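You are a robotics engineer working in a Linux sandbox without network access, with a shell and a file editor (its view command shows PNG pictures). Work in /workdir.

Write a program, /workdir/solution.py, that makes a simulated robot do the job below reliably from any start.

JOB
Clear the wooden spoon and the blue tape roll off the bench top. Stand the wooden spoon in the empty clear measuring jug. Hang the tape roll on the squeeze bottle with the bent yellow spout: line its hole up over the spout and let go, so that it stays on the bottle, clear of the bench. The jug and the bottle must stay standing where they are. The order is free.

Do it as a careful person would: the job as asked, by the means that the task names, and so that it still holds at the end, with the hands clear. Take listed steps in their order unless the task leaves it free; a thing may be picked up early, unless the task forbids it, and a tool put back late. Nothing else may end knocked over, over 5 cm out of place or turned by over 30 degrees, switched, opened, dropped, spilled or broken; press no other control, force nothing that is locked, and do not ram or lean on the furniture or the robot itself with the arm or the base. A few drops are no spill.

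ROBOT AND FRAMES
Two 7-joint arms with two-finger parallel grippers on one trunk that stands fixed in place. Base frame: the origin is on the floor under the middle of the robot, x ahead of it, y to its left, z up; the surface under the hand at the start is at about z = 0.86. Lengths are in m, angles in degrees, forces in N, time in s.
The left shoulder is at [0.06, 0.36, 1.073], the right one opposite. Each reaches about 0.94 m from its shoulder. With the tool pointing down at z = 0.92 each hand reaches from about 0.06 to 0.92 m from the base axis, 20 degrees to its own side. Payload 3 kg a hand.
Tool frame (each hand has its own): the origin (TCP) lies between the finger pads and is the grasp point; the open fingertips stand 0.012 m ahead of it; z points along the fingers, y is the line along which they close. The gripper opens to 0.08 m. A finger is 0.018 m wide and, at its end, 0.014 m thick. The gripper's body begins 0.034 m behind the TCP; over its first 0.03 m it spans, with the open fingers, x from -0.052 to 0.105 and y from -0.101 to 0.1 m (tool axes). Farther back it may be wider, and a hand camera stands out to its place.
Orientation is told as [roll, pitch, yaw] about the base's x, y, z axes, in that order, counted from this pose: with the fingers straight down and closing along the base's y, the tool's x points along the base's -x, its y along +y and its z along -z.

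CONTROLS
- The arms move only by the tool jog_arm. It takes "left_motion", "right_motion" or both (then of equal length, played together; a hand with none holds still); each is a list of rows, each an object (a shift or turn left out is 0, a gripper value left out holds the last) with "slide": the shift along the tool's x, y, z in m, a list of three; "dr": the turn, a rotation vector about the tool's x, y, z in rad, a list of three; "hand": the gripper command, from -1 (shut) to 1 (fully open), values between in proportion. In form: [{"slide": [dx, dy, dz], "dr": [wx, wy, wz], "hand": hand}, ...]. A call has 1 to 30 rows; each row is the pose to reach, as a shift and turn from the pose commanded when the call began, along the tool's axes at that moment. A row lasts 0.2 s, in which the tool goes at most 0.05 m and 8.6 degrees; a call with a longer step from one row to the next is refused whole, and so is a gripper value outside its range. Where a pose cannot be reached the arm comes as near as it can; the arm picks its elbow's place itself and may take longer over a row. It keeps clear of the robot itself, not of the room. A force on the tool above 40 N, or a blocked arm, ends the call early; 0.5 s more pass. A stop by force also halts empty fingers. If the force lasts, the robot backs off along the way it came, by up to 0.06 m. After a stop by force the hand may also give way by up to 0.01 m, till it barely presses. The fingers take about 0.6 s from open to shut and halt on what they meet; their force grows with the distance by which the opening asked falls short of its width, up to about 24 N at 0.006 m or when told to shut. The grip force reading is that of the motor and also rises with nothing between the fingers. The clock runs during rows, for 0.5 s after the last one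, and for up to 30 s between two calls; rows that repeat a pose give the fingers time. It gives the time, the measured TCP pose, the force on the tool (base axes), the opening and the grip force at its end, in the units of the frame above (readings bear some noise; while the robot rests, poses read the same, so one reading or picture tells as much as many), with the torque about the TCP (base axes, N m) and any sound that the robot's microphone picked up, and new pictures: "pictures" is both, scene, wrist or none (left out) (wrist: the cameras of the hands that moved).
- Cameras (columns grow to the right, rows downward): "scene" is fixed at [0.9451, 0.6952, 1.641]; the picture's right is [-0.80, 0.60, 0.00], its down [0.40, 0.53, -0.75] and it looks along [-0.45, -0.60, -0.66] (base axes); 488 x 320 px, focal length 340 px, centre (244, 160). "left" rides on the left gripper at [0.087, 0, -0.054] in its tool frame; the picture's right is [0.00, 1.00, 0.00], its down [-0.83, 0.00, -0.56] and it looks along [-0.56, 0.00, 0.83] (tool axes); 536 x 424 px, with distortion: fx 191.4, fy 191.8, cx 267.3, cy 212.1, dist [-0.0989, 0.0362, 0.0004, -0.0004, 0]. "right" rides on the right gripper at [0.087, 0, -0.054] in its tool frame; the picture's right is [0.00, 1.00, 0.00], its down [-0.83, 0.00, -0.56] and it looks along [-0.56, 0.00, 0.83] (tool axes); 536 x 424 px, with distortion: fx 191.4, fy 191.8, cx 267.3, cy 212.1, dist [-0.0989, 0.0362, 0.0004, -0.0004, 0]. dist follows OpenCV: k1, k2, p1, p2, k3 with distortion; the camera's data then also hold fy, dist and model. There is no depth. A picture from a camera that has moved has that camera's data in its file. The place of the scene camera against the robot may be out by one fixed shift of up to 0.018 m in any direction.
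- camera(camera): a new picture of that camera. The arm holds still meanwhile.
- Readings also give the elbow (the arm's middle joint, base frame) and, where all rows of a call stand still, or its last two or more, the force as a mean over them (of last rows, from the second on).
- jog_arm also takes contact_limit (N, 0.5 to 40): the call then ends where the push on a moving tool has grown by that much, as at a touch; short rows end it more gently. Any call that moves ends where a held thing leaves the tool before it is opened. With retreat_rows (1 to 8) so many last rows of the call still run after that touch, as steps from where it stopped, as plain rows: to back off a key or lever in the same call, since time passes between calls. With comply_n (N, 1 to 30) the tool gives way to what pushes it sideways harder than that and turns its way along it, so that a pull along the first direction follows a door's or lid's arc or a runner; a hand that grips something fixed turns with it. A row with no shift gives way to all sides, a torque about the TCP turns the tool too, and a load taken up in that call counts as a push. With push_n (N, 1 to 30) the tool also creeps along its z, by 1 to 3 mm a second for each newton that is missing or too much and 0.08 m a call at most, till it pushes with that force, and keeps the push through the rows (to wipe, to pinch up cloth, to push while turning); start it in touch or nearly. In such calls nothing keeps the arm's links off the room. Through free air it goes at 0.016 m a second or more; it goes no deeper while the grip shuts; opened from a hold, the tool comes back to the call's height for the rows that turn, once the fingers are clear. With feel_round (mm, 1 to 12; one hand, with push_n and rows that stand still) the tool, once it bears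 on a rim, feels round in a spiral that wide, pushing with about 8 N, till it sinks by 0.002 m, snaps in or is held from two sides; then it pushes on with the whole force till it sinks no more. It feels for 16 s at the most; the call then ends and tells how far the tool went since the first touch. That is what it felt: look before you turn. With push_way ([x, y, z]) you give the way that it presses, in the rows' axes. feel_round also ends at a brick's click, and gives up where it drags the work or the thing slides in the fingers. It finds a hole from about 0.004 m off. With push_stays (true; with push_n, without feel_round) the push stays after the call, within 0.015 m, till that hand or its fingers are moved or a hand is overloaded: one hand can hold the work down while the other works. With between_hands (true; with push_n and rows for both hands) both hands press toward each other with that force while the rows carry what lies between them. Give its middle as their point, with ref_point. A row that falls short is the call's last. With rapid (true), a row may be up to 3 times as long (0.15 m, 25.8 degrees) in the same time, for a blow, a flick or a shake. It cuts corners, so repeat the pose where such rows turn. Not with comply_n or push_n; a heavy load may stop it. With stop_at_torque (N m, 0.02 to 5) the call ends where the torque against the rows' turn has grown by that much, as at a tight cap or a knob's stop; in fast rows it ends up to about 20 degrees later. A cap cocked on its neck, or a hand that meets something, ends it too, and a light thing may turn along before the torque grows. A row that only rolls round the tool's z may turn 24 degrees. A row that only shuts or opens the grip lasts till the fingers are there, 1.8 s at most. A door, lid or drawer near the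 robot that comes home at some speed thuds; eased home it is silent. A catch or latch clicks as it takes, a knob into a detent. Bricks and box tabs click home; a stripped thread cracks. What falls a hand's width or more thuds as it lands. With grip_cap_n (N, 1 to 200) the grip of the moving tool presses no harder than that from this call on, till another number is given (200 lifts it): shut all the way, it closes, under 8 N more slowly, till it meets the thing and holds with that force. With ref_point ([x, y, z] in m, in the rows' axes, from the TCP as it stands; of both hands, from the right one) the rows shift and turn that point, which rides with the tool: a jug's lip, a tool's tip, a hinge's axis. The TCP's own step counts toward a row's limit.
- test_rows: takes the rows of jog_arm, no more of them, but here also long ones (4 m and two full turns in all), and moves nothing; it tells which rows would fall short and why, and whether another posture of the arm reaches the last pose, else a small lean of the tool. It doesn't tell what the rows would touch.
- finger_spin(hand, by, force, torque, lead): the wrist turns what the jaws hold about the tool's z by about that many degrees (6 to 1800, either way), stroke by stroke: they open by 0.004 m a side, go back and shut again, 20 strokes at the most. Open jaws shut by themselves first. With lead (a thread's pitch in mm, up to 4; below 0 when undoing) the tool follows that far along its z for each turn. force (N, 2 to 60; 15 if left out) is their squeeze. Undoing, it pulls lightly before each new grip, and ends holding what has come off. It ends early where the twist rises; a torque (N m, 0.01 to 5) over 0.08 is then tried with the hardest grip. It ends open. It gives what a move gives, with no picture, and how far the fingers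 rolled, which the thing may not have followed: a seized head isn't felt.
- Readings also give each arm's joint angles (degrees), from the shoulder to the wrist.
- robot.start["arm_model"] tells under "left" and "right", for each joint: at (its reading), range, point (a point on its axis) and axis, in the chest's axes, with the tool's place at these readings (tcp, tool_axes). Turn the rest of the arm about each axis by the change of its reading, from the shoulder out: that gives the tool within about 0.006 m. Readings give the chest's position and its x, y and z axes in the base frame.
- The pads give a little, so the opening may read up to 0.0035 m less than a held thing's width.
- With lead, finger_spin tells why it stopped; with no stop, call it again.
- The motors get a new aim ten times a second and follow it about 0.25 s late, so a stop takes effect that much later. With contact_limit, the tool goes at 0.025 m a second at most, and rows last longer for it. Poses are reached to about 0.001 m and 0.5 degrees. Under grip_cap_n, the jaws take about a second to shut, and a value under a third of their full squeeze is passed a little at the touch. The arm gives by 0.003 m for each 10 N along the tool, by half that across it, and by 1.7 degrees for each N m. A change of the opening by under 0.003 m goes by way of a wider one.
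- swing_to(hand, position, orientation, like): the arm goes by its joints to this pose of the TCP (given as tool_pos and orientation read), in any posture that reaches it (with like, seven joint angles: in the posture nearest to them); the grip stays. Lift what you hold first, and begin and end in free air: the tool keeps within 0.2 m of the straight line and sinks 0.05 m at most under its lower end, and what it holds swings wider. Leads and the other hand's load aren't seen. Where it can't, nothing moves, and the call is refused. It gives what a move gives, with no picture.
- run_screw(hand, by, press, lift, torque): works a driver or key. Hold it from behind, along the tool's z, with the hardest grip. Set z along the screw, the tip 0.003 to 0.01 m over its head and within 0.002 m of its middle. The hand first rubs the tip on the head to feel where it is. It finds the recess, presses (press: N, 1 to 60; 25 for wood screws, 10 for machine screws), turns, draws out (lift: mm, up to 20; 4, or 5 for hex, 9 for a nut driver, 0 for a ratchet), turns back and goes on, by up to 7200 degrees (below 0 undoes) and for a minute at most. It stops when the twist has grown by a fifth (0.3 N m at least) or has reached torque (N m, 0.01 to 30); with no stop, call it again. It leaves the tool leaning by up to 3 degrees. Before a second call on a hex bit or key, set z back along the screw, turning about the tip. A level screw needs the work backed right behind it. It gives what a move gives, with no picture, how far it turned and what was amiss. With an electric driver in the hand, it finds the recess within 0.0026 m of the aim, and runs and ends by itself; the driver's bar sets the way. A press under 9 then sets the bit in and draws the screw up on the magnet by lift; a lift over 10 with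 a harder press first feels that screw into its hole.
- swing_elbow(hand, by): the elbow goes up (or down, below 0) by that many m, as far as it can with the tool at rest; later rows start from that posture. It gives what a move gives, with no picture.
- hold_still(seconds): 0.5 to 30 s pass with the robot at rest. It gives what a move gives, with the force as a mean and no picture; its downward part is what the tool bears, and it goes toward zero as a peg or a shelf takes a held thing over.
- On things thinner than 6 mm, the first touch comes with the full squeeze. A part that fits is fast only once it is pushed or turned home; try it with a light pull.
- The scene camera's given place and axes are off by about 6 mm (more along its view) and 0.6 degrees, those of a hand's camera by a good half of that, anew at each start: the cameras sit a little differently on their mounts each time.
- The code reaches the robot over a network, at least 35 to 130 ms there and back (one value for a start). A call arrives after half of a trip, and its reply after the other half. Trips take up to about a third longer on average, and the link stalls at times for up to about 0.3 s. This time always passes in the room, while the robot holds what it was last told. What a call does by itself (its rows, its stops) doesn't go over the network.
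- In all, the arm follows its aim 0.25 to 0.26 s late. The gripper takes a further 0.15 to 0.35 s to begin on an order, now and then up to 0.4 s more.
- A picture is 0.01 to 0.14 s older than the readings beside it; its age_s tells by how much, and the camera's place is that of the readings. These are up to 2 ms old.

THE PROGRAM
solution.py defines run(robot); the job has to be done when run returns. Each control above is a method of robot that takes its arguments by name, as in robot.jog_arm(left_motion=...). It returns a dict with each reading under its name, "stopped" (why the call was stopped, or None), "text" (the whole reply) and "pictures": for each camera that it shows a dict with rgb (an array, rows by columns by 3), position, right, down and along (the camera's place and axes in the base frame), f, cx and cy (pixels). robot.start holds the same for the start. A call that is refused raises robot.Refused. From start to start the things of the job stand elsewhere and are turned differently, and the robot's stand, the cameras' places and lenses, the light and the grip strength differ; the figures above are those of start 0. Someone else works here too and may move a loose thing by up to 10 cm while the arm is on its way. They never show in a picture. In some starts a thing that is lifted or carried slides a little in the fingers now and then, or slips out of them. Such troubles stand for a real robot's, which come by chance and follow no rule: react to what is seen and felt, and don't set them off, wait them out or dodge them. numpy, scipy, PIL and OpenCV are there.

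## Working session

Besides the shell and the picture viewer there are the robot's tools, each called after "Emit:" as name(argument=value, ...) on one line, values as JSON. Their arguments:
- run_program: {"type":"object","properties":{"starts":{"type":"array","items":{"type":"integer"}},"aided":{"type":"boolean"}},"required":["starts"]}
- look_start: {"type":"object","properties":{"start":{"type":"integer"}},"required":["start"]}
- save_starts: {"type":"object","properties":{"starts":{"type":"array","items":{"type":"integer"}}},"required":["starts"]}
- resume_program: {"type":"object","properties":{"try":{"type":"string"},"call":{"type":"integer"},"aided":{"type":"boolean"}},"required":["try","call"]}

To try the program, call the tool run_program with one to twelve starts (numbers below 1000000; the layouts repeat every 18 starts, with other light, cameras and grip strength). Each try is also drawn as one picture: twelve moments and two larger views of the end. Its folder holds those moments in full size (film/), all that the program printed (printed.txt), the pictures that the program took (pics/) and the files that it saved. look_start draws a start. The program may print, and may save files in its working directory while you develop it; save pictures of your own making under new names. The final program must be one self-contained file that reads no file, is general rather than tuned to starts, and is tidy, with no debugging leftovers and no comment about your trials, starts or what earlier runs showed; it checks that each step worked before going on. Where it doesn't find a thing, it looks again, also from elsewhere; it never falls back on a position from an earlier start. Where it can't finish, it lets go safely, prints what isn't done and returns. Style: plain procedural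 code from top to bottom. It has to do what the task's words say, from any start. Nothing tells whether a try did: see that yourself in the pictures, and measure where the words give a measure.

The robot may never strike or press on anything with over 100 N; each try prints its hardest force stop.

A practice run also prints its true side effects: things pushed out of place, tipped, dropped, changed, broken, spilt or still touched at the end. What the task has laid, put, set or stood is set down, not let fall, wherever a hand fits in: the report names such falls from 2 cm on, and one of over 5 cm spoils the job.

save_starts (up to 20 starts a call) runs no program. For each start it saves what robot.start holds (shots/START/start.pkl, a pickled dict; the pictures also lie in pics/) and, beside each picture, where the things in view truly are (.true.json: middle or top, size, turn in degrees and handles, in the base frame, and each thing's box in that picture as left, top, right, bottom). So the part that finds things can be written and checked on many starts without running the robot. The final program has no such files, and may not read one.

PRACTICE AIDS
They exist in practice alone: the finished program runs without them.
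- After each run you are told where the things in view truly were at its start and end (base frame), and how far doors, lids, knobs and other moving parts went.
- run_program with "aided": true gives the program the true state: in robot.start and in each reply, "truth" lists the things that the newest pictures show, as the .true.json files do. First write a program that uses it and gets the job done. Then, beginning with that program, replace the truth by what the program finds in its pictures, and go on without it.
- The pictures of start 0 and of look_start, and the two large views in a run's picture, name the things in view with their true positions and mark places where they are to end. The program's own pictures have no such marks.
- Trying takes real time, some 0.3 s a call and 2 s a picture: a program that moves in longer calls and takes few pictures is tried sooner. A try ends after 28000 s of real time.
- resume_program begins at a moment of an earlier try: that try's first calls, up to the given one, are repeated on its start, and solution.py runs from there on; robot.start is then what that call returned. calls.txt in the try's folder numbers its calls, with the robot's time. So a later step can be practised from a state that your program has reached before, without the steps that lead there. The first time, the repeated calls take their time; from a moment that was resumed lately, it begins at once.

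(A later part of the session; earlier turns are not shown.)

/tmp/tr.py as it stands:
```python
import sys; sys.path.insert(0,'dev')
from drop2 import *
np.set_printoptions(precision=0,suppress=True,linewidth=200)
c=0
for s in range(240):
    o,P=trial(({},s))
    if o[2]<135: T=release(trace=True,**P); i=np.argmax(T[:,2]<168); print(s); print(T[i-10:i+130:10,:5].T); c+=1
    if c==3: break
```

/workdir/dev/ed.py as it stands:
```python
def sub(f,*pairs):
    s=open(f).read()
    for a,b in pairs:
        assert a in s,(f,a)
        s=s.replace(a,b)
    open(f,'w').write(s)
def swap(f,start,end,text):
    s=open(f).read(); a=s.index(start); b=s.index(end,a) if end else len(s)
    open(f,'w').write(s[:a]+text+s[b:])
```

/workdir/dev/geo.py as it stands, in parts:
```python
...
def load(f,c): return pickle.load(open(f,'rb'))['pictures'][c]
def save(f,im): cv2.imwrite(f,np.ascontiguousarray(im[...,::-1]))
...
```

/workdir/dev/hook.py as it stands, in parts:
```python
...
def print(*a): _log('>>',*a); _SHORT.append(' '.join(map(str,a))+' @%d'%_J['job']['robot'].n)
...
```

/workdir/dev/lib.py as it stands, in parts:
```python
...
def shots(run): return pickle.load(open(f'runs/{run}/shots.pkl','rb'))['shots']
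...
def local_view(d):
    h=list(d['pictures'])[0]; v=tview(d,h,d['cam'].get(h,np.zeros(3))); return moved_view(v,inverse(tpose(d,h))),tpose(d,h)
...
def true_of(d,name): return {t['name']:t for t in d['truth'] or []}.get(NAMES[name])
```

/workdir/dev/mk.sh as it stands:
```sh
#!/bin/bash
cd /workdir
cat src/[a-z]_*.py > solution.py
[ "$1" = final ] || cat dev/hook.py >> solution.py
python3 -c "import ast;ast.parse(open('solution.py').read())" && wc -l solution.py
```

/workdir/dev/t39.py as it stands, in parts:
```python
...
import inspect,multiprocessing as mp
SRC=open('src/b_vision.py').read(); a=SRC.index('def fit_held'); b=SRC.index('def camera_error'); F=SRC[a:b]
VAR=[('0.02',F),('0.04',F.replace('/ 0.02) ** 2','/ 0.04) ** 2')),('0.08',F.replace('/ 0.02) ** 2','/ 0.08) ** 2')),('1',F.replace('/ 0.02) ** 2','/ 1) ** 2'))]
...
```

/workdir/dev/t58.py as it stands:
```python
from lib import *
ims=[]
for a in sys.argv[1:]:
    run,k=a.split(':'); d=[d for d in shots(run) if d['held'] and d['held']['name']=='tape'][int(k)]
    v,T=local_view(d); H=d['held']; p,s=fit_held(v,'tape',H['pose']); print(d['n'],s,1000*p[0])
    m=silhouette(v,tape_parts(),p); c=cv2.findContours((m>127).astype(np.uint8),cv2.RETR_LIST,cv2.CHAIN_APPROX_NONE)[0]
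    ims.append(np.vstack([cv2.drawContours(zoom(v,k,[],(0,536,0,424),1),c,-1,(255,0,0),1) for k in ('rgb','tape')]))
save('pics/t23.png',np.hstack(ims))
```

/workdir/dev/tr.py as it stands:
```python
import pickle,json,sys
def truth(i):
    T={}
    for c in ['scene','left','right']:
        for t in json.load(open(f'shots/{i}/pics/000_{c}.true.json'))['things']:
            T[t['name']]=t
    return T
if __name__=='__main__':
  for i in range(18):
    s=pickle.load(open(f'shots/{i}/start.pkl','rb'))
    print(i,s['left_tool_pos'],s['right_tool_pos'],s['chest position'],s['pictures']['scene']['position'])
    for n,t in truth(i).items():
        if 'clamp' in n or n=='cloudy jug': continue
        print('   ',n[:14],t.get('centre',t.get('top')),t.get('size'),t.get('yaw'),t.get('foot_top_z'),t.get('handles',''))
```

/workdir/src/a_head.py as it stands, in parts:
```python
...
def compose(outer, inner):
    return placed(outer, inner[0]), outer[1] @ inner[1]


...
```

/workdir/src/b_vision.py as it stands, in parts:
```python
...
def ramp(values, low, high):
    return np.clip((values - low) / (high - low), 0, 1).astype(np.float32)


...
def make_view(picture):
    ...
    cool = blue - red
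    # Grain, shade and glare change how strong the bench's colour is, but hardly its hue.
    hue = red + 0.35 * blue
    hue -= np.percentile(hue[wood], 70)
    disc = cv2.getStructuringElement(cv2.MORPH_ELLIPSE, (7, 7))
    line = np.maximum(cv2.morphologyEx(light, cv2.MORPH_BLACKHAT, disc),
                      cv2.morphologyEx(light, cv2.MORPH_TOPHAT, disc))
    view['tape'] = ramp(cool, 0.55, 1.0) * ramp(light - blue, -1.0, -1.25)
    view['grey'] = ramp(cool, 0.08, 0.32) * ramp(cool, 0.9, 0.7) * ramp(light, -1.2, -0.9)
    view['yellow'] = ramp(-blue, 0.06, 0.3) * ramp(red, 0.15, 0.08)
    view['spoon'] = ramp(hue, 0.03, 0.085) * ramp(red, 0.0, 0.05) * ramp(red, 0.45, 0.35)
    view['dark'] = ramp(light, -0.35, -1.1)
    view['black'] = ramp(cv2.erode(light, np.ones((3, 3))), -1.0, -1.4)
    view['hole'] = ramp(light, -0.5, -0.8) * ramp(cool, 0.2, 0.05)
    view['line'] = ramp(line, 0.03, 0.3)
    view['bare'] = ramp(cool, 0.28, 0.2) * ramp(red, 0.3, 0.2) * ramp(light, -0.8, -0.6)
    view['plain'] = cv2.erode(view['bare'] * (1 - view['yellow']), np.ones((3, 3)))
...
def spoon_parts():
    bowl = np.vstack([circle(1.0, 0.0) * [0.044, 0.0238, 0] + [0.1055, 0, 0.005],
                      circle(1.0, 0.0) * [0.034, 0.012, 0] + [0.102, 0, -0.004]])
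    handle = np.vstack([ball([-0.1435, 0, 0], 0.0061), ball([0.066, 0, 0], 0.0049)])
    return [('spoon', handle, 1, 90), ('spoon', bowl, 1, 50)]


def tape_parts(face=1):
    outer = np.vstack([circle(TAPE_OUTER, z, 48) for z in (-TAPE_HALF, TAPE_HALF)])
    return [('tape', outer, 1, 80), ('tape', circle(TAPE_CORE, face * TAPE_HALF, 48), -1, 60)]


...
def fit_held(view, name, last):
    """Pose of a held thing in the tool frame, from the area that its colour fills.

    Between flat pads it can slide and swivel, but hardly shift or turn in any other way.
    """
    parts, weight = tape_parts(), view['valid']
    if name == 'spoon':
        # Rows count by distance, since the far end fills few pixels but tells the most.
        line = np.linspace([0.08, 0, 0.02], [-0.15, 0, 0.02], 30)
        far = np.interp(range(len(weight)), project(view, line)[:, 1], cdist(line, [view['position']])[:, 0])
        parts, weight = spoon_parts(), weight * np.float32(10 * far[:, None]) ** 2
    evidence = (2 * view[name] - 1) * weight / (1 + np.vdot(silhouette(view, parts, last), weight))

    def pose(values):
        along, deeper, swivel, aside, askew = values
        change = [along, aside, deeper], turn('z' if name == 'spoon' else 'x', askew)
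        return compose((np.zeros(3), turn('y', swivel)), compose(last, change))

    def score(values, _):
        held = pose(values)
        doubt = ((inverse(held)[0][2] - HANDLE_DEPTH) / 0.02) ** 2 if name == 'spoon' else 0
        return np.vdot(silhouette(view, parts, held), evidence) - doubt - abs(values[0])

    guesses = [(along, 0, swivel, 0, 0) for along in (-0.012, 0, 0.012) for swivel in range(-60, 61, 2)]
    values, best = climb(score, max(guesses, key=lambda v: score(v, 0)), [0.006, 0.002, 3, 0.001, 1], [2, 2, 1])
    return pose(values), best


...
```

View /workdir/pics/t23.png

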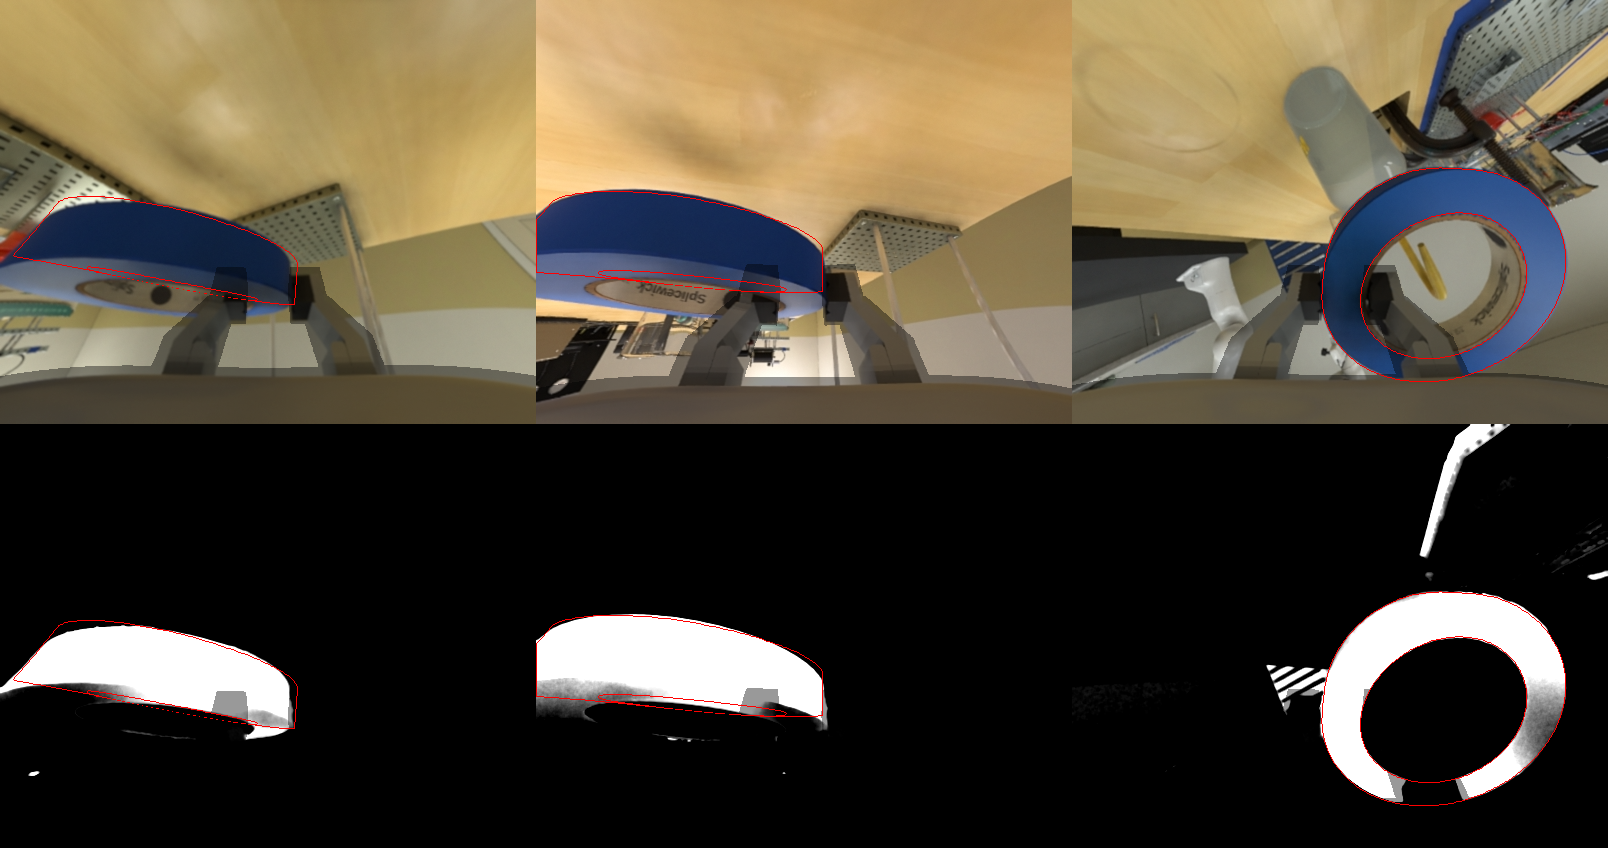

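```bash
cd /workdir && cat > dev/t59.py <<'E'
from lib import *
def chans(rgb):
    log = np.log(cv2.GaussianBlur(rgb.astype(np.float32), (0, 0), 0.6) + 6)
    red, blue, light = log[..., 0] - log[..., 1], log[..., 2] - log[..., 1], log[..., 1]
    wood = (red > 0.02) & (red < 0.3) & (blue < -0.2) & (blue > -0.65)
    if wood.sum() < 500: wood[:] = True
    wood &= light >= np.median(light[wood])
    return [c - np.median(c[wood]) for c in (red, blue, light)]
if __name__=='__main__':
  ims=[]
  for a in sys.argv[1:]:
    run,k=a.split(':'); d=[d for d in shots(run) if d['held'] and d['held']['name']=='tape'][int(k)]
    v,T=local_view(d); red,blue,light=chans(v['rgb']); cool=blue-red
    g=lambda x:cv2.applyColorMap((255*x).astype(np.uint8),cv2.COLORMAP_JET)[...,::-1]
    ims.append(np.vstack([v['rgb'],g(ramp(cool,0.3,1.3)),g(ramp(light-blue,-2,0))]))
  save('pics/t23.png',np.hstack(ims))
  out=[]
  if not glob.glob('/tmp/heldtape.pkl'):
    for r in sorted(glob.glob('runs/*/shots.pkl')):
        for d in pickle.load(open(r,'rb'))['shots']:
            if d.get('held') and d['held']['name']=='tape' and 'cam' in d: out.append({**d,'run':r.split('/')[1]})
    pickle.dump(out,open('/tmp/heldtape.pkl','wb')); print(len(out),sum(bool(d['truth']) for d in out)); print([true_of(d,'tape') for d in out if d['truth']][40:44])
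E
OMP_NUM_THREADS=1 python3 dev/t59.py 049_start3057:0 049_start3059:0 049_start3059:4
```

```text
858 391
[{'name': 'masking tape roll', 'centre': [0.73, 0.182, 1.125], 'size': [0.12, 0.117, 0.019], 'yaw': -81.0, 'tilt': 19, 'foot_top_z': [1.094, 1.156]}, {'name': 'masking tape roll', 'centre': [0.73, 0.198, 1.091], 'size': [0.12, 0.117, 0.019], 'yaw': -77.0, 'tilt': 49, 'foot_top_z': [1.032, 1.149]}, {'name': 'masking tape roll', 'centre': [0.731, 0.182, 1.051], 'size': [0.12, 0.117, 0.019], 'yaw': -73.0, 'tilt': 61, 'foot_top_z': [0.987, 1.115]}, {'name': 'masking tape roll', 'centre': [0.731, 0.154, 1.042], 'size': [0.12, 0.117, 0.019], 'yaw': -80.0, 'tilt': 35, 'foot_top_z': [0.996, 1.088]}]
```

View /workdir/pics/t23.png

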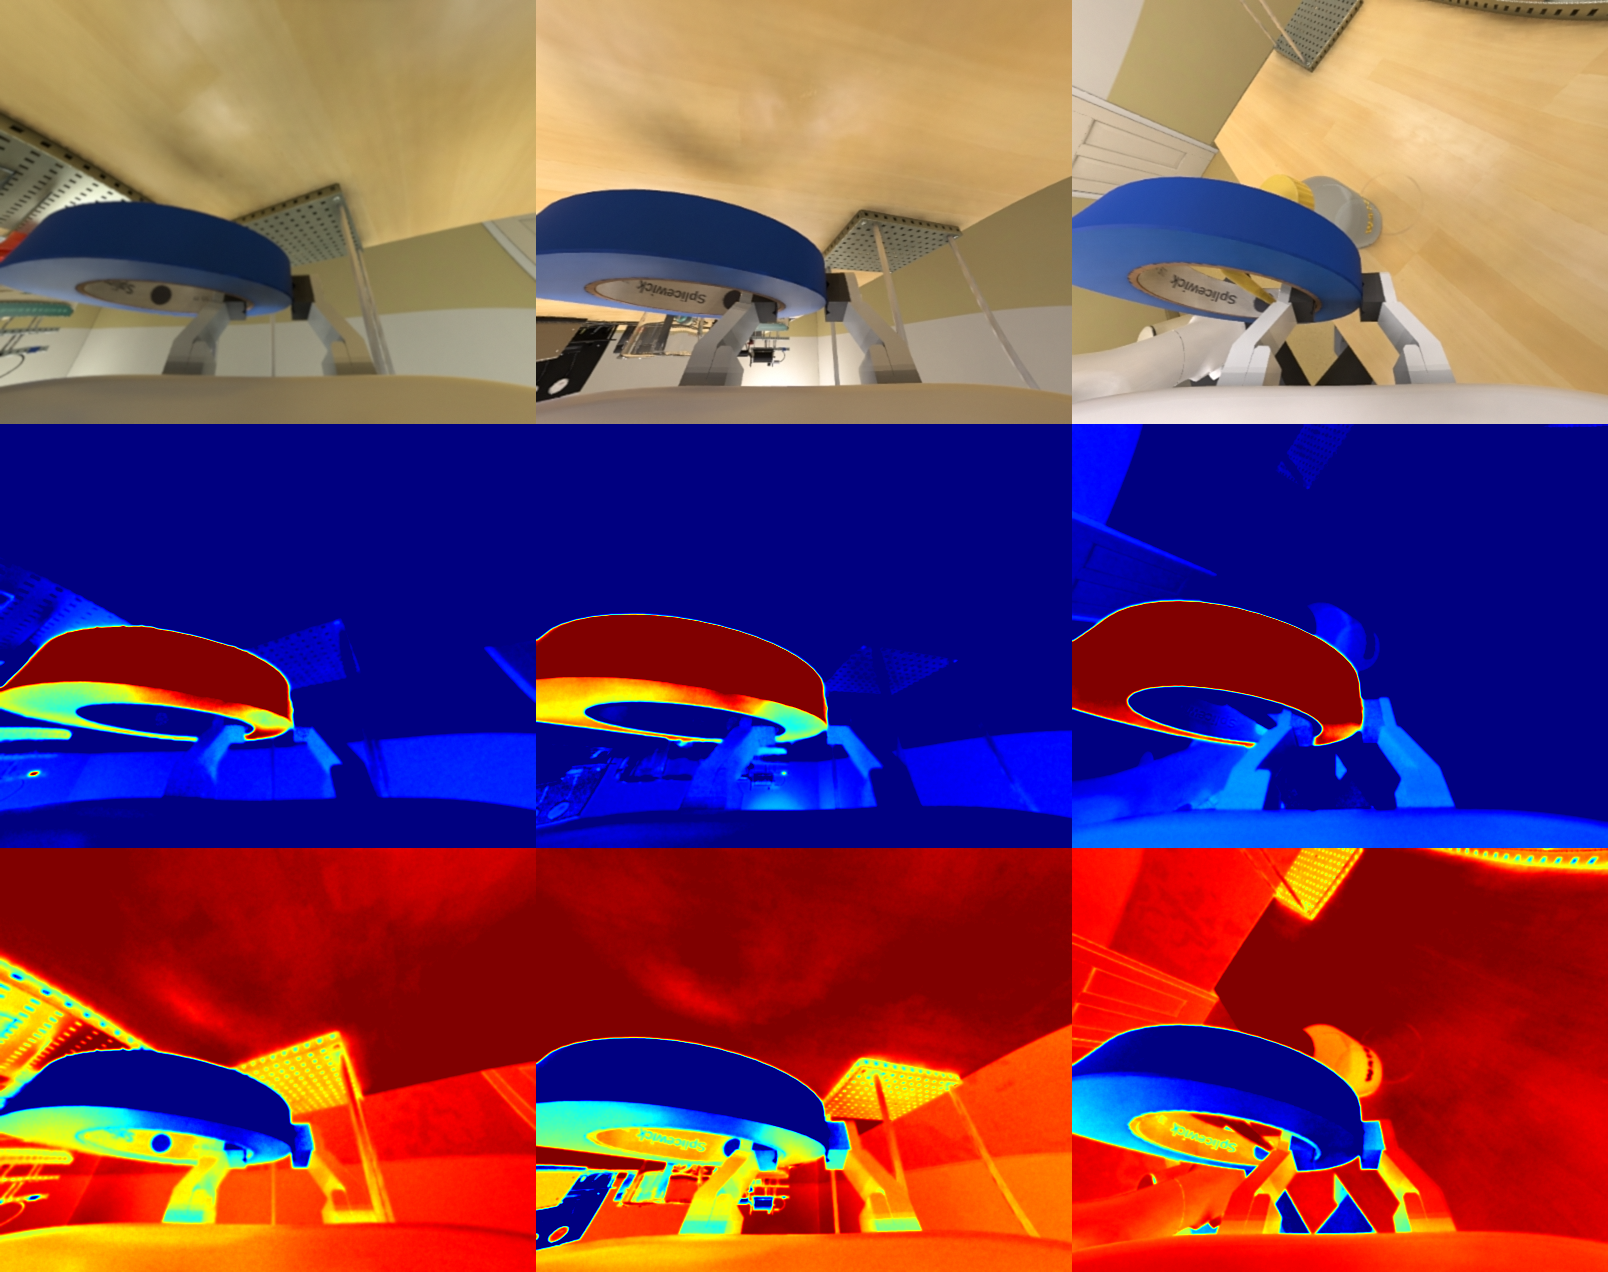

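```bash
cd /workdir && cat > dev/t60.py <<'E'
from t59 import *
import multiprocessing as mp
D=pickle.load(open('/tmp/heldtape.pkl','rb'))
V=['ramp(cool,.55,1.0)*ramp(light-blue,-1.0,-1.25)','ramp(cool,.55,.85)','ramp(cool,.55,.85)*ramp(light-blue,-.6,-.9)','ramp(cool,.6,.85)*ramp(light-blue,-.75,-1.0)']
def one(i):
    d=D[i]; v,T=local_view(d); red,blue,light=chans(v['rgb']); cool=blue-red; t=d['truth'] and true_of(d,'tape'); out=[]
    for e in V:
        p,s=fit_held({**v,'tape':eval(e)},'tape',d['held']['pose']); w=compose(T,p)
        er=[*(1000*(w[0]-t['centre'])@T[1]),np.degrees(np.arccos(abs(w[1][2,2])))-t['tilt']] if t else [np.nan]*4
        out.append([*er,s,*(1000*p[0]*[1,np.sign(p[0][1]),1]),np.degrees(np.arcsin(p[1][1,2]))])
    return out
if __name__=='__main__':
    A=np.array(mp.Pool(2).map(one,range(len(D)),8)); np.save('/tmp/t60.npy',A)
    for k,e in enumerate(V):
        B=A[:,k]; ok=~np.isnan(B[:,0]); n=np.linalg.norm(B[ok,:3],axis=1)
        print(e,'\n  err mean',B[ok,:4].mean(0).round(2),'sd',B[ok,:4].std(0).round(2),'pos pct',np.percentile(n,[50,90,99,100]).round(1),'tilt',np.percentile(abs(B[ok,3]),[50,90,99,100]).round(1))
        print('  score',np.percentile(B[:,4],[0,1,10,50]).round(2),'aside',np.percentile(B[:,6],[0,1,50,99,100]).round(1),'askew',np.percentile(abs(B[:,8]),[50,90,99,100]).round(1))
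    dif=np.ptp(A[:,:,5:8],axis=1).max(1)
    for i in np.argsort(-dif)[:10]: print(D[i]['run'],D[i]['n'],A[i][:,4:].round(1).tolist())
E
time OMP_NUM_THREADS=1 python3 dev/t60.py
```

```text
Still running in the background as job /tmp/bash_jobs.1000/9e53b4e7c62c (pid 6600).
```

```bash
cat /tmp/bash_jobs.1000/9e53b4e7c62c/stdout
```

```text
ramp(cool,.55,1.0)*ramp(light-blue,-1.0,-1.25) 
  err mean [ 0.42 -0.14  0.34  0.25] sd [0.87 0.76 0.58 0.56] pos pct [1.3 2.  2.6 3.3] tilt [0.4 1.  1.6 3.4]
  score [0.65 0.82 0.93 0.97] aside [44.9 46.7 48.4 50.  50.5] askew [0.4 0.8 1.4 7.9]
ramp(cool,.55,.85) 
  err mean [ 0.48 -0.15  0.22  0.2 ] sd [0.88 0.74 0.54 0.52] pos pct [1.2 2.  2.5 3.2] tilt [0.4 1.  1.3 1.6]
  score [0.81 0.9  0.96 0.98] aside [46.  46.8 48.3 50.  50.3] askew [0.3 0.7 1.3 2. ]
ramp(cool,.55,.85)*ramp(light-blue,-.6,-.9) 
  err mean [ 0.47 -0.14  0.22  0.2 ] sd [0.88 0.74 0.54 0.51] pos pct [1.2 2.  2.6 3.2] tilt [0.4 0.9 1.3 1.7]
  score [0.81 0.89 0.96 0.98] aside [46.  46.8 48.3 49.9 50.3] askew [0.3 0.7 1.2 2. ]
ramp(cool,.6,.85)*ramp(light-blue,-.75,-1.0) 
  err mean [ 0.45 -0.14  0.26  0.2 ] sd [0.88 0.74 0.55 0.51] pos pct [1.2 2.  2.5 3.2] tilt [0.4 0.9 1.3 1.7]
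  score [0.79 0.88 0.95 0.98] aside [46.  46.8 48.3 50.  50.3] askew [0.3 0.8 1.2 2. ]
049_start3059 78 [[0.7, 4.6, 48.4, 16.9, -2.4], [0.9, 1.3, 48.7, 8.2, 0.2], [0.9, 1.4, 48.6, 8.2, 0.2], [0.9, 1.4, 48.6, 8.3, 0.1]]
049_start3057 57 [[0.7, 7.2, 44.9, 14.5, -7.9], [0.9, 2.2, 48.6, 8.5, -0.4], [0.9, 2.3, 48.3, 8.5, -0.6], [0.8, 2.2, 48.6, 8.7, -0.7]]
021_start141 79 [[0.8, 3.9, 48.1, 9.2, -2.2], [1.0, 2.9, 48.6, 6.7, 0.3], [1.0, 2.9, 48.6, 6.9, 0.2], [0.9, 2.9, 48.7, 6.9, 0.1]]
042_start3001 58 [[0.8, 1.5, 48.5, 11.1, 1.1], [0.9, 1.3, 48.4, 9.9, 0.5], [0.9, 1.3, 48.4, 10.0, 0.5], [0.9, 1.3, 48.6, 10.3, 0.5]]
020_start116 58 [[0.9, 1.6, 49.0, 9.6, 0.7], [0.9, 1.3, 48.9, 8.4, 0.4], [0.9, 1.3, 48.9, 8.4, 0.4], [0.9, 1.2, 49.0, 8.6, 0.4]]
043_start3032 59 [[0.8, 1.1, 49.0, 9.3, -0.7], [0.9, 0.8, 49.2, 8.8, -0.5], [0.9, 0.9, 49.1, 8.7, -0.5], [0.9, 0.9, 49.1, 8.9, -0.5]]
035_start1013 79 [[0.7, -0.6, 48.7, 10.4, -0.9], [0.9, -0.6, 48.6, 9.9, -0.4], [0.9, -0.6, 48.6, 10.0, -0.4], [0.8, -0.6, 48.7, 10.0, -0.5]]
017_start13 65 [[1.0, 2.2, 48.6, 7.1, -0.2], [1.0, 2.1, 48.8, 7.3, -0.0], [1.0, 2.2, 48.7, 7.2, -0.0], [1.0, 2.4, 48.2, 6.8, -0.3]]
042_start3004 97 [[0.9, -0.4, 47.8, 8.7, -0.0], [1.0, -0.2, 47.6, 8.2, -0.2], [1.0, -0.2, 47.6, 8.3, -0.2], [1.0, -0.2, 47.6, 8.3, -0.2]]
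042_start3004 95 [[0.9, -0.7, 47.6, 8.8, -0.0], [1.0, -0.4, 47.3, 8.3, -0.1], [1.0, -0.5, 47.4, 8.5, -0.1], [1.0, -0.5, 47.4, 8.5, -0.1]]
```

```bash
cd /workdir && cat > /tmp/e3.py <<'E'
exec(open('dev/ed.py').read())
sub('src/b_vision.py',("""    parts, weight = tape_parts(), view['valid']
""","""    parts, colour, weight = tape_parts(), view['blue'], view['valid']
"""),("parts, weight = spoon_parts(), weight *","parts, colour, weight = spoon_parts(), view['spoon'], weight *"),
("evidence = (2 * view[name] - 1)","evidence = (2 * colour - 1)"),
("""    view['grey'] =""","""    view['blue'] = ramp(cool, 0.55, 0.85)
    view['grey'] ="""))
E
python3 /tmp/e3.py && bash dev/mk.sh && awk 'length>120' src/*.py; OMP_NUM_THREADS=1 python3 dev/t58.py 049_start3057:0 049_start3059:0 049_start3052:4
```

```text
1414 solution.py
57 0.8929740378000445 [  2.206 -48.564   8.546]
78 0.9091170036839097 [  1.328 -48.656   8.206]
70 0.9835573904397745 [-0.975 49.928  9.919]
```

Emit:
run_program(starts=[3060,3061,3062,3063,3064,3065,3067,3076,3066,3073,3075,3069])

```text
start 3060: the program ran to its end; ended at 269 s after 108 calls; force stops 0; side effects: none; picture: runs/050_start3060/film.png
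truly, at the start (base frame, m): wooden spoon middle [0.586, -0.191, 0.868], turned 11.0 degrees; cloudy jug top [0.621, -0.419, 0.864], turned -107.0 degrees; masking tape roll middle [0.638, 0.416, 0.869], turned -83.0 degrees; wash bottle middle [0.575, 0.171, 0.965], turned 80.0 degrees; upright clamp handle middle [0.907, 0.069, 1.062], slid to 0.0 (shut 0.0, open -0.043); cloudy measuring jug middle [0.625, -0.406, 0.915], turned -107.0 degrees
truly, at the end (base frame, m): wooden spoon middle [0.595, -0.371, 0.982], turned -64.0 degrees; cloudy jug top [0.621, -0.419, 0.864], turned -107.0 degrees; masking tape roll middle [0.578, 0.169, 1.004], turned 149.0 degrees; wash bottle middle [0.575, 0.171, 0.965], turned 80.0 degrees
truly, parts that move: upright clamp handle slides from 0 (shut) to -43 (open) mm: 0 at the start, 0 to 0 on the way, 0 at the end; upright clamp screw turns from 0 (shut) to 3700 (open) degrees: 7.3 at the start, 7.3 to 7.3 on the way, 7.3 at the end; upright clamp pad slides from -58 (shut) to 42 (open) mm: 0.1 at the start, 0.1 to 0.1 on the way, 0.1 at the end; dispenser trigger turns from 0 (shut) to 8 (open) degrees: -0 at the start, -0 to -0 on the way, -0 at the end; upper belt switch turns from -50 (shut) to 50 (open) degrees: 0 at the start, 0 to 0 on the way, 0 at the end; lower belt switch turns from -50 (shut) to 50 (open) degrees: 0 at the start, 0 to 0 on the way, 0 at the end; belt speed switch turns from -45 (shut) to 45 (open) degrees: -45 at the start, -45 to -45 on the way, -45 at the end; middle clamp screw turns from 0 (shut) to 3700 (open) degrees: 7.3 at the start, 7.3 to 7.3 on the way, 7.3 at the end
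Setback: the spoon has been moved @19
Done: the spoon is at the jug. @108
Done: the tape is at the bottle. @108

start 3061: the program ran to its end; ended at 280 s after 113 calls; force stops 0; side effects: none; picture: runs/050_start3061/film.png
truly, at the start (base frame, m): wooden spoon middle [0.783, -0.043, 0.868], turned -97.0 degrees; cloudy jug top [0.607, -0.212, 0.864], turned 15.0 degrees; masking tape roll middle [0.611, 0.215, 0.869], turned -138.0 degrees; wash bottle middle [0.779, 0.188, 0.965], turned -121.0 degrees; cloudy measuring jug middle [0.594, -0.215, 0.915], turned 15.0 degrees
truly, at the end (base frame, m): wooden spoon middle [0.574, -0.169, 0.982], turned -54.0 degrees; masking tape roll middle [0.781, 0.189, 1.004], turned 112.0 degrees; wash bottle middle [0.779, 0.188, 0.965], turned -121.0 degrees
truly, parts that move: upright clamp handle slides from 0 (shut) to -43 (open) mm: 0 at the start, 0 to 0 on the way, 0 at the end; upright clamp screw turns from 0 (shut) to 3700 (open) degrees: 7.3 at the start, 7.3 to 7.3 on the way, 7.3 at the end; upper belt switch turns from -50 (shut) to 50 (open) degrees: 0 at the start, 0 to 0 on the way, 0 at the end; lower belt switch turns from -50 (shut) to 50 (open) degrees: 0 at the start, 0 to 0 on the way, 0 at the end; belt speed switch turns from -45 (shut) to 45 (open) degrees: -45 at the start, -45 to -45 on the way, -45 at the end; upright clamp pad slides from -58 (shut) to 42 (open) mm: 0.1 at the start, 0.1 to 0.1 on the way, 0.1 at the end; middle clamp screw turns from 0 (shut) to 3700 (open) degrees: 7.3 at the start, 7.3 to 7.3 on the way, 7.3 at the end; right clamp screw turns from 0 (shut) to 3700 (open) degrees: 7.3 at the start, 7.3 to 7.3 on the way, 7.3 at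 the end
Setback: the tape is not in the fingers @59
Done: the spoon is at the jug. @113
Done: the tape is at the bottle. @113

start 3062: the program ran to its end; ended at 220 s after 88 calls; force stops 0; side effects: none; picture: runs/050_start3062/film.png
truly, at the start (base frame, m): wooden spoon middle [0.49, -0.005, 0.868], turned -75.0 degrees; cloudy jug top [0.5, -0.417, 0.864], turned -17.0 degrees; masking tape roll middle [0.534, 0.344, 0.869], turned 104.0 degrees; wash bottle middle [0.641, 0.177, 0.965], turned -95.0 degrees; dispenser trigger middle [0.937, -0.17, 1.057], turned to -0.0 degrees (shut 0.0, open 8.0); cloudy measuring jug middle [0.487, -0.413, 0.915], turned -17.0 degrees; upright clamp handle middle [0.807, 0.069, 1.062], slid to 0.0 (shut 0.0, open -0.043); batter dispenser middle [0.976, -0.15, 1.037], turned -153.0 degrees; upper belt switch middle [0.697, -0.529, 0.92], turned to 0.0 degrees (shut -50.0, open 50.0); right clamp middle [0.768, -0.273, 0.816], turned 98.0 degrees; upright clamp screw middle [0.818, 0.068, 0.986], turned to 7.3 degrees (shut 0.0, open 3700.0)
truly, at the end (base frame, m): wooden spoon middle [0.489, -0.364, 0.983], turned -76.0 degrees; masking tape roll middle [0.641, 0.179, 1.004], turned 20.0 degrees; wash bottle middle [0.641, 0.177, 0.965], turned -95.0 degrees; cloudy measuring jug middle [0.487, -0.414, 0.915], turned -17.0 degrees
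truly, parts that move: dispenser trigger turns from 0 (shut) to 8 (open) degrees: -0 at the start, -0 to -0 on the way, -0 at the end; upright clamp handle slides from 0 (shut) to -43 (open) mm: 0 at the start, 0 to 0 on the way, 0 at the end; upper belt switch turns from -50 (shut) to 50 (open) degrees: 0 at the start, 0 to 0 on the way, 0 at the end; upright clamp screw turns from 0 (shut) to 3700 (open) degrees: 7.3 at the start, 7.3 to 7.3 on the way, 7.3 at the end; upright clamp pad slides from -58 (shut) to 42 (open) mm: 0.1 at the start, 0.1 to 0.1 on the way, 0.1 at the end; lower belt switch turns from -50 (shut) to 50 (open) degrees: 0 at the start, 0 to 0 on the way, 0 at the end; belt speed switch turns from -45 (shut) to 45 (open) degrees: -45 at the start, -45 to -45 on the way, -45 at the end; middle clamp screw turns from 0 (shut) to 3700 (open) degrees: 7.3 at the start, 7.3 to 7.3 on the way, 7.3 at the end
Done: the spoon is at the jug. @88
Done: the tape is at the bottle. @88

start 3063: the program ran to its end; ended at 210 s after 88 calls; force stops 0; side effects: none; picture: runs/050_start3063/film.png
truly, at the start (base frame, m): wooden spoon middle [0.636, -0.007, 0.868], turned -17.0 degrees; cloudy jug top [0.617, -0.42, 0.864], turned 50.0 degrees; masking tape roll middle [0.693, 0.394, 0.869], turned -100.0 degrees; wash bottle middle [0.65, 0.164, 0.965], turned -67.0 degrees; cloudy measuring jug middle [0.608, -0.43, 0.915], turned 50.0 degrees; upright clamp handle middle [0.907, 0.069, 1.062], slid to 0.0 (shut 0.0, open -0.043)
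truly, at the end (base frame, m): wooden spoon middle [0.598, -0.369, 0.982], turned -70.0 degrees; masking tape roll middle [0.649, 0.166, 1.004], turned -98.0 degrees; wash bottle middle [0.65, 0.164, 0.965], turned -67.0 degrees
truly, parts that move: upright clamp handle slides from 0 (shut) to -43 (open) mm: 0 at the start, 0 to 0 on the way, 0 at the end; upright clamp screw turns from 0 (shut) to 3700 (open) degrees: 7.3 at the start, 7.3 to 7.3 on the way, 7.3 at the end; upright clamp pad slides from -58 (shut) to 42 (open) mm: 0.1 at the start, 0.1 to 0.1 on the way, 0.1 at the end; dispenser trigger turns from 0 (shut) to 8 (open) degrees: -0 at the start, -0 to -0 on the way, -0 at the end; upper belt switch turns from -50 (shut) to 50 (open) degrees: 0 at the start, 0 to 0 on the way, 0 at the end; lower belt switch turns from -50 (shut) to 50 (open) degrees: 0 at the start, 0 to 0 on the way, 0 at the end; belt speed switch turns from -45 (shut) to 45 (open) degrees: -45 at the start, -45 to -45 on the way, -45 at the end; middle clamp screw turns from 0 (shut) to 3700 (open) degrees: 7.3 at the start, 7.3 to 7.3 on the way, 7.3 at the end
Done: the spoon is at the jug. @88
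Done: the tape is at the bottle. @88

start 3064: the program ran to its end; ended at 279 s after 111 calls; force stops 0; side effects: none; picture: runs/050_start3064/film.png
truly, at the start (base frame, m): wooden spoon middle [0.717, -0.019, 0.868], turned -48.0 degrees; cloudy jug top [0.68, -0.431, 0.864], turned -31.0 degrees; masking tape roll middle [0.621, 0.449, 0.869], turned -155.0 degrees; wash bottle middle [0.57, 0.29, 0.965], turned 62.0 degrees; cloudy measuring jug middle [0.669, -0.424, 0.915], turned -31.0 degrees
truly, at the end (base frame, m): wooden spoon middle [0.66, -0.381, 0.983], turned -66.0 degrees; masking tape roll middle [0.572, 0.287, 1.004], turned 38.0 degrees; wash bottle middle [0.57, 0.29, 0.965], turned 62.0 degrees
truly, parts that move: upright clamp handle slides from 0 (shut) to -43 (open) mm: 0 at the start, 0 to 0 on the way, 0 at the end; upright clamp screw turns from 0 (shut) to 3700 (open) degrees: 7.3 at the start, 7.3 to 7.3 on the way, 7.3 at the end; upper belt switch turns from -50 (shut) to 50 (open) degrees: 0 at the start, 0 to 0 on the way, 0 at the end; lower belt switch turns from -50 (shut) to 50 (open) degrees: 0 at the start, 0 to 0 on the way, 0 at the end; belt speed switch turns from -45 (shut) to 45 (open) degrees: -45 at the start, -45 to -45 on the way, -45 at the end; upright clamp pad slides from -58 (shut) to 42 (open) mm: 0.1 at the start, 0.1 to 0.1 on the way, 0.1 at the end; middle clamp screw turns from 0 (shut) to 3700 (open) degrees: 7.3 at the start, 7.3 to 7.3 on the way, 7.3 at the end; right clamp screw turns from 0 (shut) to 3700 (open) degrees: 7.3 at the start, 7.3 to 7.3 on the way, 7.3 at the end
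Setback: the spoon is not in the fingers @23
Done: the spoon is at the jug. @111
Done: the tape is at the bottle. @111

start 3065: the program ran to its end; ended at 285 s after 112 calls; force stops 0; side effects: none; picture: runs/050_start3065/film.png
truly, at the start (base frame, m): wooden spoon middle [0.732, -0.047, 0.868], turned -91.0 degrees; cloudy jug top [0.575, -0.185, 0.864], turned 20.0 degrees; masking tape roll middle [0.743, 0.331, 0.869], turned -23.0 degrees; wash bottle middle [0.592, 0.005, 0.965], turned -108.0 degrees; cloudy measuring jug middle [0.563, -0.19, 0.915], turned 20.0 degrees; upright clamp handle middle [0.907, 0.019, 1.062], slid to 0.0 (shut 0.0, open -0.043)
truly, at the end (base frame, m): wooden spoon middle [0.618, -0.218, 0.983], turned 140.0 degrees; cloudy jug top [0.575, -0.185, 0.864], turned 20.0 degrees; masking tape roll middle [0.592, 0.007, 1.004], turned 11.0 degrees; wash bottle middle [0.592, 0.005, 0.965], turned -108.0 degrees
truly, parts that move: upright clamp handle slides from 0 (shut) to -43 (open) mm: 0 at the start, 0 to 0 on the way, 0 at the end; upright clamp screw turns from 0 (shut) to 3700 (open) degrees: 7.3 at the start, 7.3 to 7.3 on the way, 7.3 at the end; upright clamp pad slides from -58 (shut) to 42 (open) mm: 0.1 at the start, 0.1 to 0.1 on the way, 0.1 at the end; dispenser trigger turns from 0 (shut) to 8 (open) degrees: -0 at the start, -0 to -0 on the way, -0 at the end; upper belt switch turns from -50 (shut) to 50 (open) degrees: 0 at the start, 0 to 0 on the way, 0 at the end; lower belt switch turns from -50 (shut) to 50 (open) degrees: 0 at the start, 0 to 0 on the way, 0 at the end; belt speed switch turns from -45 (shut) to 45 (open) degrees: -45 at the start, -45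 to -45 on the way, -45 at the end; middle clamp screw turns from 0 (shut) to 3700 (open) degrees: 7.3 at the start, 7.3 to 7.3 on the way, 7.3 at the end
Setback: the spoon has been moved @20
Done: the spoon is at the jug. @112
Done: the tape is at the bottle. @112

start 3067: the program ran to its end; ended at 209 s after 87 calls; force stops 0; side effects: none; picture: runs/050_start3067/film.png
truly, at the start (base frame, m): wooden spoon middle [0.589, 0.099, 0.868], turned 113.0 degrees; cloudy jug top [0.751, -0.391, 0.864], turned 113.0 degrees; masking tape roll middle [0.862, 0.377, 0.869], turned -140.0 degrees; wash bottle middle [0.753, 0.163, 0.965], turned -179.0 degrees
truly, at the end (base frame, m): wooden spoon middle [0.805, -0.394, 0.982], turned 176.0 degrees; masking tape roll middle [0.755, 0.165, 1.004], turned 157.0 degrees; wash bottle middle [0.753, 0.163, 0.965], turned -179.0 degrees
truly, parts that move: upright clamp handle slides from 0 (shut) to -43 (open) mm: 0 at the start, 0 to 0 on the way, 0 at the end; upright clamp screw turns from 0 (shut) to 3700 (open) degrees: 7.3 at the start, 7.3 to 7.3 on the way, 7.3 at the end; upper belt switch turns from -50 (shut) to 50 (open) degrees: 0 at the start, 0 to 0 on the way, 0 at the end; lower belt switch turns from -50 (shut) to 50 (open) degrees: 0 at the start, 0 to 0 on the way, 0 at the end; belt speed switch turns from -45 (shut) to 45 (open) degrees: -45 at the start, -45 to -45 on the way, -45 at the end; upright clamp pad slides from -58 (shut) to 42 (open) mm: 0.1 at the start, 0.1 to 0.1 on the way, 0.1 at the end; dispenser trigger turns from 0 (shut) to 8 (open) degrees: -0 at the start, -0 to -0 on the way, -0 at the end; right clamp screw turns from 0 (shut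) to 3700 (open) degrees: 7.3 at the start, 7.3 to 7.3 on the way, 7.3 at the end
Done: the spoon is at the jug. @87
Done: the tape is at the bottle. @87

start 3076: the program ran to its end; ended at 211 s after 89 calls; force stops 0; side effects: none; picture: runs/050_start3076/film.png
truly, at the start (base frame, m): wooden spoon middle [0.619, 0.064, 0.868], turned -4.0 degrees; cloudy jug top [0.718, -0.347, 0.864], turned 52.0 degrees; masking tape roll middle [0.865, 0.418, 0.869], turned 70.0 degrees; wash bottle middle [0.666, 0.359, 0.965], turned 167.0 degrees; cloudy measuring jug middle [0.71, -0.358, 0.915], turned 52.0 degrees
truly, at the end (base frame, m): wooden spoon middle [0.692, -0.299, 0.982], turned -64.0 degrees; cloudy jug top [0.718, -0.348, 0.864], turned 52.0 degrees; masking tape roll middle [0.668, 0.358, 1.004], turned -160.0 degrees; wash bottle middle [0.666, 0.359, 0.965], turned 168.0 degrees
truly, parts that move: upright clamp handle slides from 0 (shut) to -43 (open) mm: 0 at the start, 0 to 0 on the way, 0 at the end; upright clamp screw turns from 0 (shut) to 3700 (open) degrees: 7.3 at the start, 7.3 to 7.3 on the way, 7.3 at the end; upper belt switch turns from -50 (shut) to 50 (open) degrees: 0 at the start, 0 to 0 on the way, 0 at the end; lower belt switch turns from -50 (shut) to 50 (open) degrees: 0 at the start, 0 to 0 on the way, 0 at the end; belt speed switch turns from -45 (shut) to 45 (open) degrees: -45 at the start, -45 to -45 on the way, -45 at the end; upright clamp pad slides from -58 (shut) to 42 (open) mm: 0.1 at the start, 0.1 to 0.1 on the way, 0.1 at the end; middle clamp screw turns from 0 (shut) to 3700 (open) degrees: 7.3 at the start, 7.3 to 7.3 on the way, 7.3 at the end; dispenser trigger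 turns from 0 (shut) to 8 (open) degrees: -0 at the start, -0 to -0 on the way, -0 at the end
Done: the spoon is at the jug. @89
Done: the tape is at the bottle. @89

start 3066: the program ran to its end; ended at 215 s after 87 calls; force stops 0; side effects: none; picture: runs/050_start3066/film.png
truly, at the start (base frame, m): wooden spoon middle [0.628, -0.003, 0.868], turned 83.0 degrees; cloudy jug top [0.55, -0.426, 0.864], turned -151.0 degrees; masking tape roll middle [0.787, 0.382, 0.869], turned -171.0 degrees; wash bottle middle [0.73, 0.149, 0.965], turned -90.0 degrees; upright clamp handle middle [0.907, 0.019, 1.062], slid to 0.0 (shut 0.0, open -0.043); cloudy measuring jug middle [0.562, -0.42, 0.915], turned -151.0 degrees
truly, at the end (base frame, m): wooden spoon middle [0.535, -0.479, 0.982], turned 74.0 degrees; cloudy jug top [0.55, -0.426, 0.864], turned -151.0 degrees; masking tape roll middle [0.731, 0.15, 1.004], turned 160.0 degrees; wash bottle middle [0.73, 0.149, 0.965], turned -90.0 degrees
truly, parts that move: upright clamp handle slides from 0 (shut) to -43 (open) mm: 0 at the start, 0 to 0 on the way, 0 at the end; upright clamp screw turns from 0 (shut) to 3700 (open) degrees: 7.3 at the start, 7.3 to 7.3 on the way, 7.3 at the end; upright clamp pad slides from -58 (shut) to 42 (open) mm: 0.1 at the start, 0.1 to 0.1 on the way, 0.1 at the end; dispenser trigger turns from 0 (shut) to 8 (open) degrees: -0 at the start, -0 to -0 on the way, -0 at the end; upper belt switch turns from -50 (shut) to 50 (open) degrees: 0 at the start, 0 to 0 on the way, 0 at the end; lower belt switch turns from -50 (shut) to 50 (open) degrees: 0 at the start, 0 to 0 on the way, 0 at the end; belt speed switch turns from -45 (shut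) to 45 (open) degrees: -45 at the start, -45 to -45 on the way, -45 at the end; middle clamp screw turns from 0 (shut) to 3700 (open) degrees: 7.3 at the start, 7.3 to 7.3 on the way, 7.3 at the end
Done: the spoon is at the jug. @87
Done: the tape is at the bottle. @87

start 3073: the program ran to its end; ended at 217 s after 88 calls; force stops 0; side effects: none; picture: runs/050_start3073/film.png
truly, at the start (base frame, m): wooden spoon middle [0.681, 0.027, 0.868], turned 15.0 degrees; cloudy jug top [0.628, -0.144, 0.864], turned 89.0 degrees; masking tape roll middle [0.883, 0.249, 0.869], turned 32.0 degrees; wash bottle middle [0.673, 0.337, 0.965], turned 40.0 degrees; cloudy measuring jug middle [0.628, -0.157, 0.915], turned 89.0 degrees
truly, at the end (base frame, m): wooden spoon middle [0.59, -0.105, 0.982], turned -46.0 degrees; cloudy jug top [0.628, -0.144, 0.864], turned 89.0 degrees; masking tape roll middle [0.67, 0.339, 1.004], turned 151.0 degrees; wash bottle middle [0.673, 0.337, 0.965], turned 40.0 degrees
truly, parts that move: upright clamp handle slides from 0 (shut) to -43 (open) mm: 0 at the start, 0 to 0 on the way, 0 at the end; upright clamp screw turns from 0 (shut) to 3700 (open) degrees: 7.3 at the start, 7.3 to 7.3 on the way, 7.3 at the end; upper belt switch turns from -50 (shut) to 50 (open) degrees: 0 at the start, 0 to 0 on the way, 0 at the end; lower belt switch turns from -50 (shut) to 50 (open) degrees: 0 at the start, 0 to 0 on the way, 0 at the end; belt speed switch turns from -45 (shut) to 45 (open) degrees: -45 at the start, -45 to -45 on the way, -45 at the end; upright clamp pad slides from -58 (shut) to 42 (open) mm: 0.1 at the start, 0.1 to 0.1 on the way, 0.1 at the end; middle clamp screw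 turns from 0 (shut) to 3700 (open) degrees: 7.3 at the start, 7.3 to 7.3 on the way, 7.3 at the end; dispenser trigger turns from 0 (shut) to 8 (open) degrees: -0 at the start, -0 to -0 on the way, -0 at the end
Done: the spoon is at the jug. @88
Done: the tape is at the bottle. @88

start 3075: the program ran to its end; ended at 265 s after 111 calls; force stops 0; side effects: none; picture: runs/050_start3075/film.png
truly, at the start (base frame, m): wooden spoon middle [0.61, 0.002, 0.868], turned -33.0 degrees; cloudy jug top [0.574, -0.263, 0.864], turned -70.0 degrees; masking tape roll middle [0.808, 0.465, 0.869], turned -53.0 degrees; wash bottle middle [0.598, 0.269, 0.965], turned -154.0 degrees; cloudy measuring jug middle [0.569, -0.251, 0.915], turned -70.0 degrees
truly, at the end (base frame, m): wooden spoon middle [0.532, -0.229, 0.983], turned -39.0 degrees; masking tape roll middle [0.6, 0.268, 1.004], turned -105.0 degrees; wash bottle middle [0.598, 0.269, 0.965], turned -154.0 degrees
truly, parts that move: upright clamp handle slides from 0 (shut) to -43 (open) mm: 0 at the start, 0 to 0 on the way, 0 at the end; upright clamp screw turns from 0 (shut) to 3700 (open) degrees: 7.3 at the start, 7.3 to 7.3 on the way, 7.3 at the end; upright clamp pad slides from -58 (shut) to 42 (open) mm: 0.1 at the start, 0.1 to 0.1 on the way, 0.1 at the end; dispenser trigger turns from 0 (shut) to 8 (open) degrees: -0 at the start, -0 to -0 on the way, -0 at the end; upper belt switch turns from -50 (shut) to 50 (open) degrees: 0 at the start, 0 to 0 on the way, 0 at the end; lower belt switch turns from -50 (shut) to 50 (open) degrees: 0 at the start, 0 to 0 on the way, 0 at the end; belt speed switch turns from -45 (shut) to 45 (open) degrees: -45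 at the start, -45 to -45 on the way, -45 at the end; middle clamp screw turns from 0 (shut) to 3700 (open) degrees: 7.3 at the start, 7.3 to 7.3 on the way, 7.3 at the end
Setback: the spoon is not in the fingers @23
Done: the spoon is at the jug. @111
Done: the tape is at the bottle. @111

start 3069: the program ran to its end; ended at 326 s after 133 calls; force stops 0; side effects: none; picture: runs/050_start3069/film.png
truly, at the start (base frame, m): wooden spoon middle [0.653, -0.141, 0.868], turned -87.0 degrees; cloudy jug top [0.537, -0.403, 0.864], turned -92.0 degrees; masking tape roll middle [0.654, 0.317, 0.869], turned 62.0 degrees; wash bottle middle [0.654, 0.162, 0.965], turned 180.0 degrees; cloudy measuring jug middle [0.537, -0.39, 0.915], turned -92.0 degrees
truly, at the end (base frame, m): wooden spoon middle [0.522, -0.351, 0.983], turned -76.0 degrees; cloudy jug top [0.537, -0.404, 0.864], turned -92.0 degrees; masking tape roll middle [0.654, 0.162, 1.004], turned 89.0 degrees; wash bottle middle [0.654, 0.162, 0.965], turned 180.0 degrees
truly, parts that move: upright clamp handle slides from 0 (shut) to -43 (open) mm: 0 at the start, 0 to 0 on the way, 0 at the end; upright clamp screw turns from 0 (shut) to 3700 (open) degrees: 7.3 at the start, 7.3 to 7.3 on the way, 7.3 at the end; upright clamp pad slides from -58 (shut) to 42 (open) mm: 0.1 at the start, 0.1 to 0.1 on the way, 0.1 at the end; dispenser trigger turns from 0 (shut) to 8 (open) degrees: -0 at the start, -0 to -0 on the way, -0 at the end; upper belt switch turns from -50 (shut) to 50 (open) degrees: 0 at the start, 0 to 0 on the way, 0 at the end; lower belt switch turns from -50 (shut) to 50 (open) degrees: 0 at the start, 0 to 0 on the way, 0 at the end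; belt speed switch turns from -45 (shut) to 45 (open) degrees: -45 at the start, -45 to -45 on the way, -45 at the end; middle clamp screw turns from 0 (shut) to 3700 (open) degrees: 7.3 at the start, 7.3 to 7.3 on the way, 7.3 at the end
Setback: the spoon is not in the fingers @23
Setback: the tape is not in the fingers @82
Done: the spoon is at the jug. @133
Done: the tape is at the bottle. @133
```

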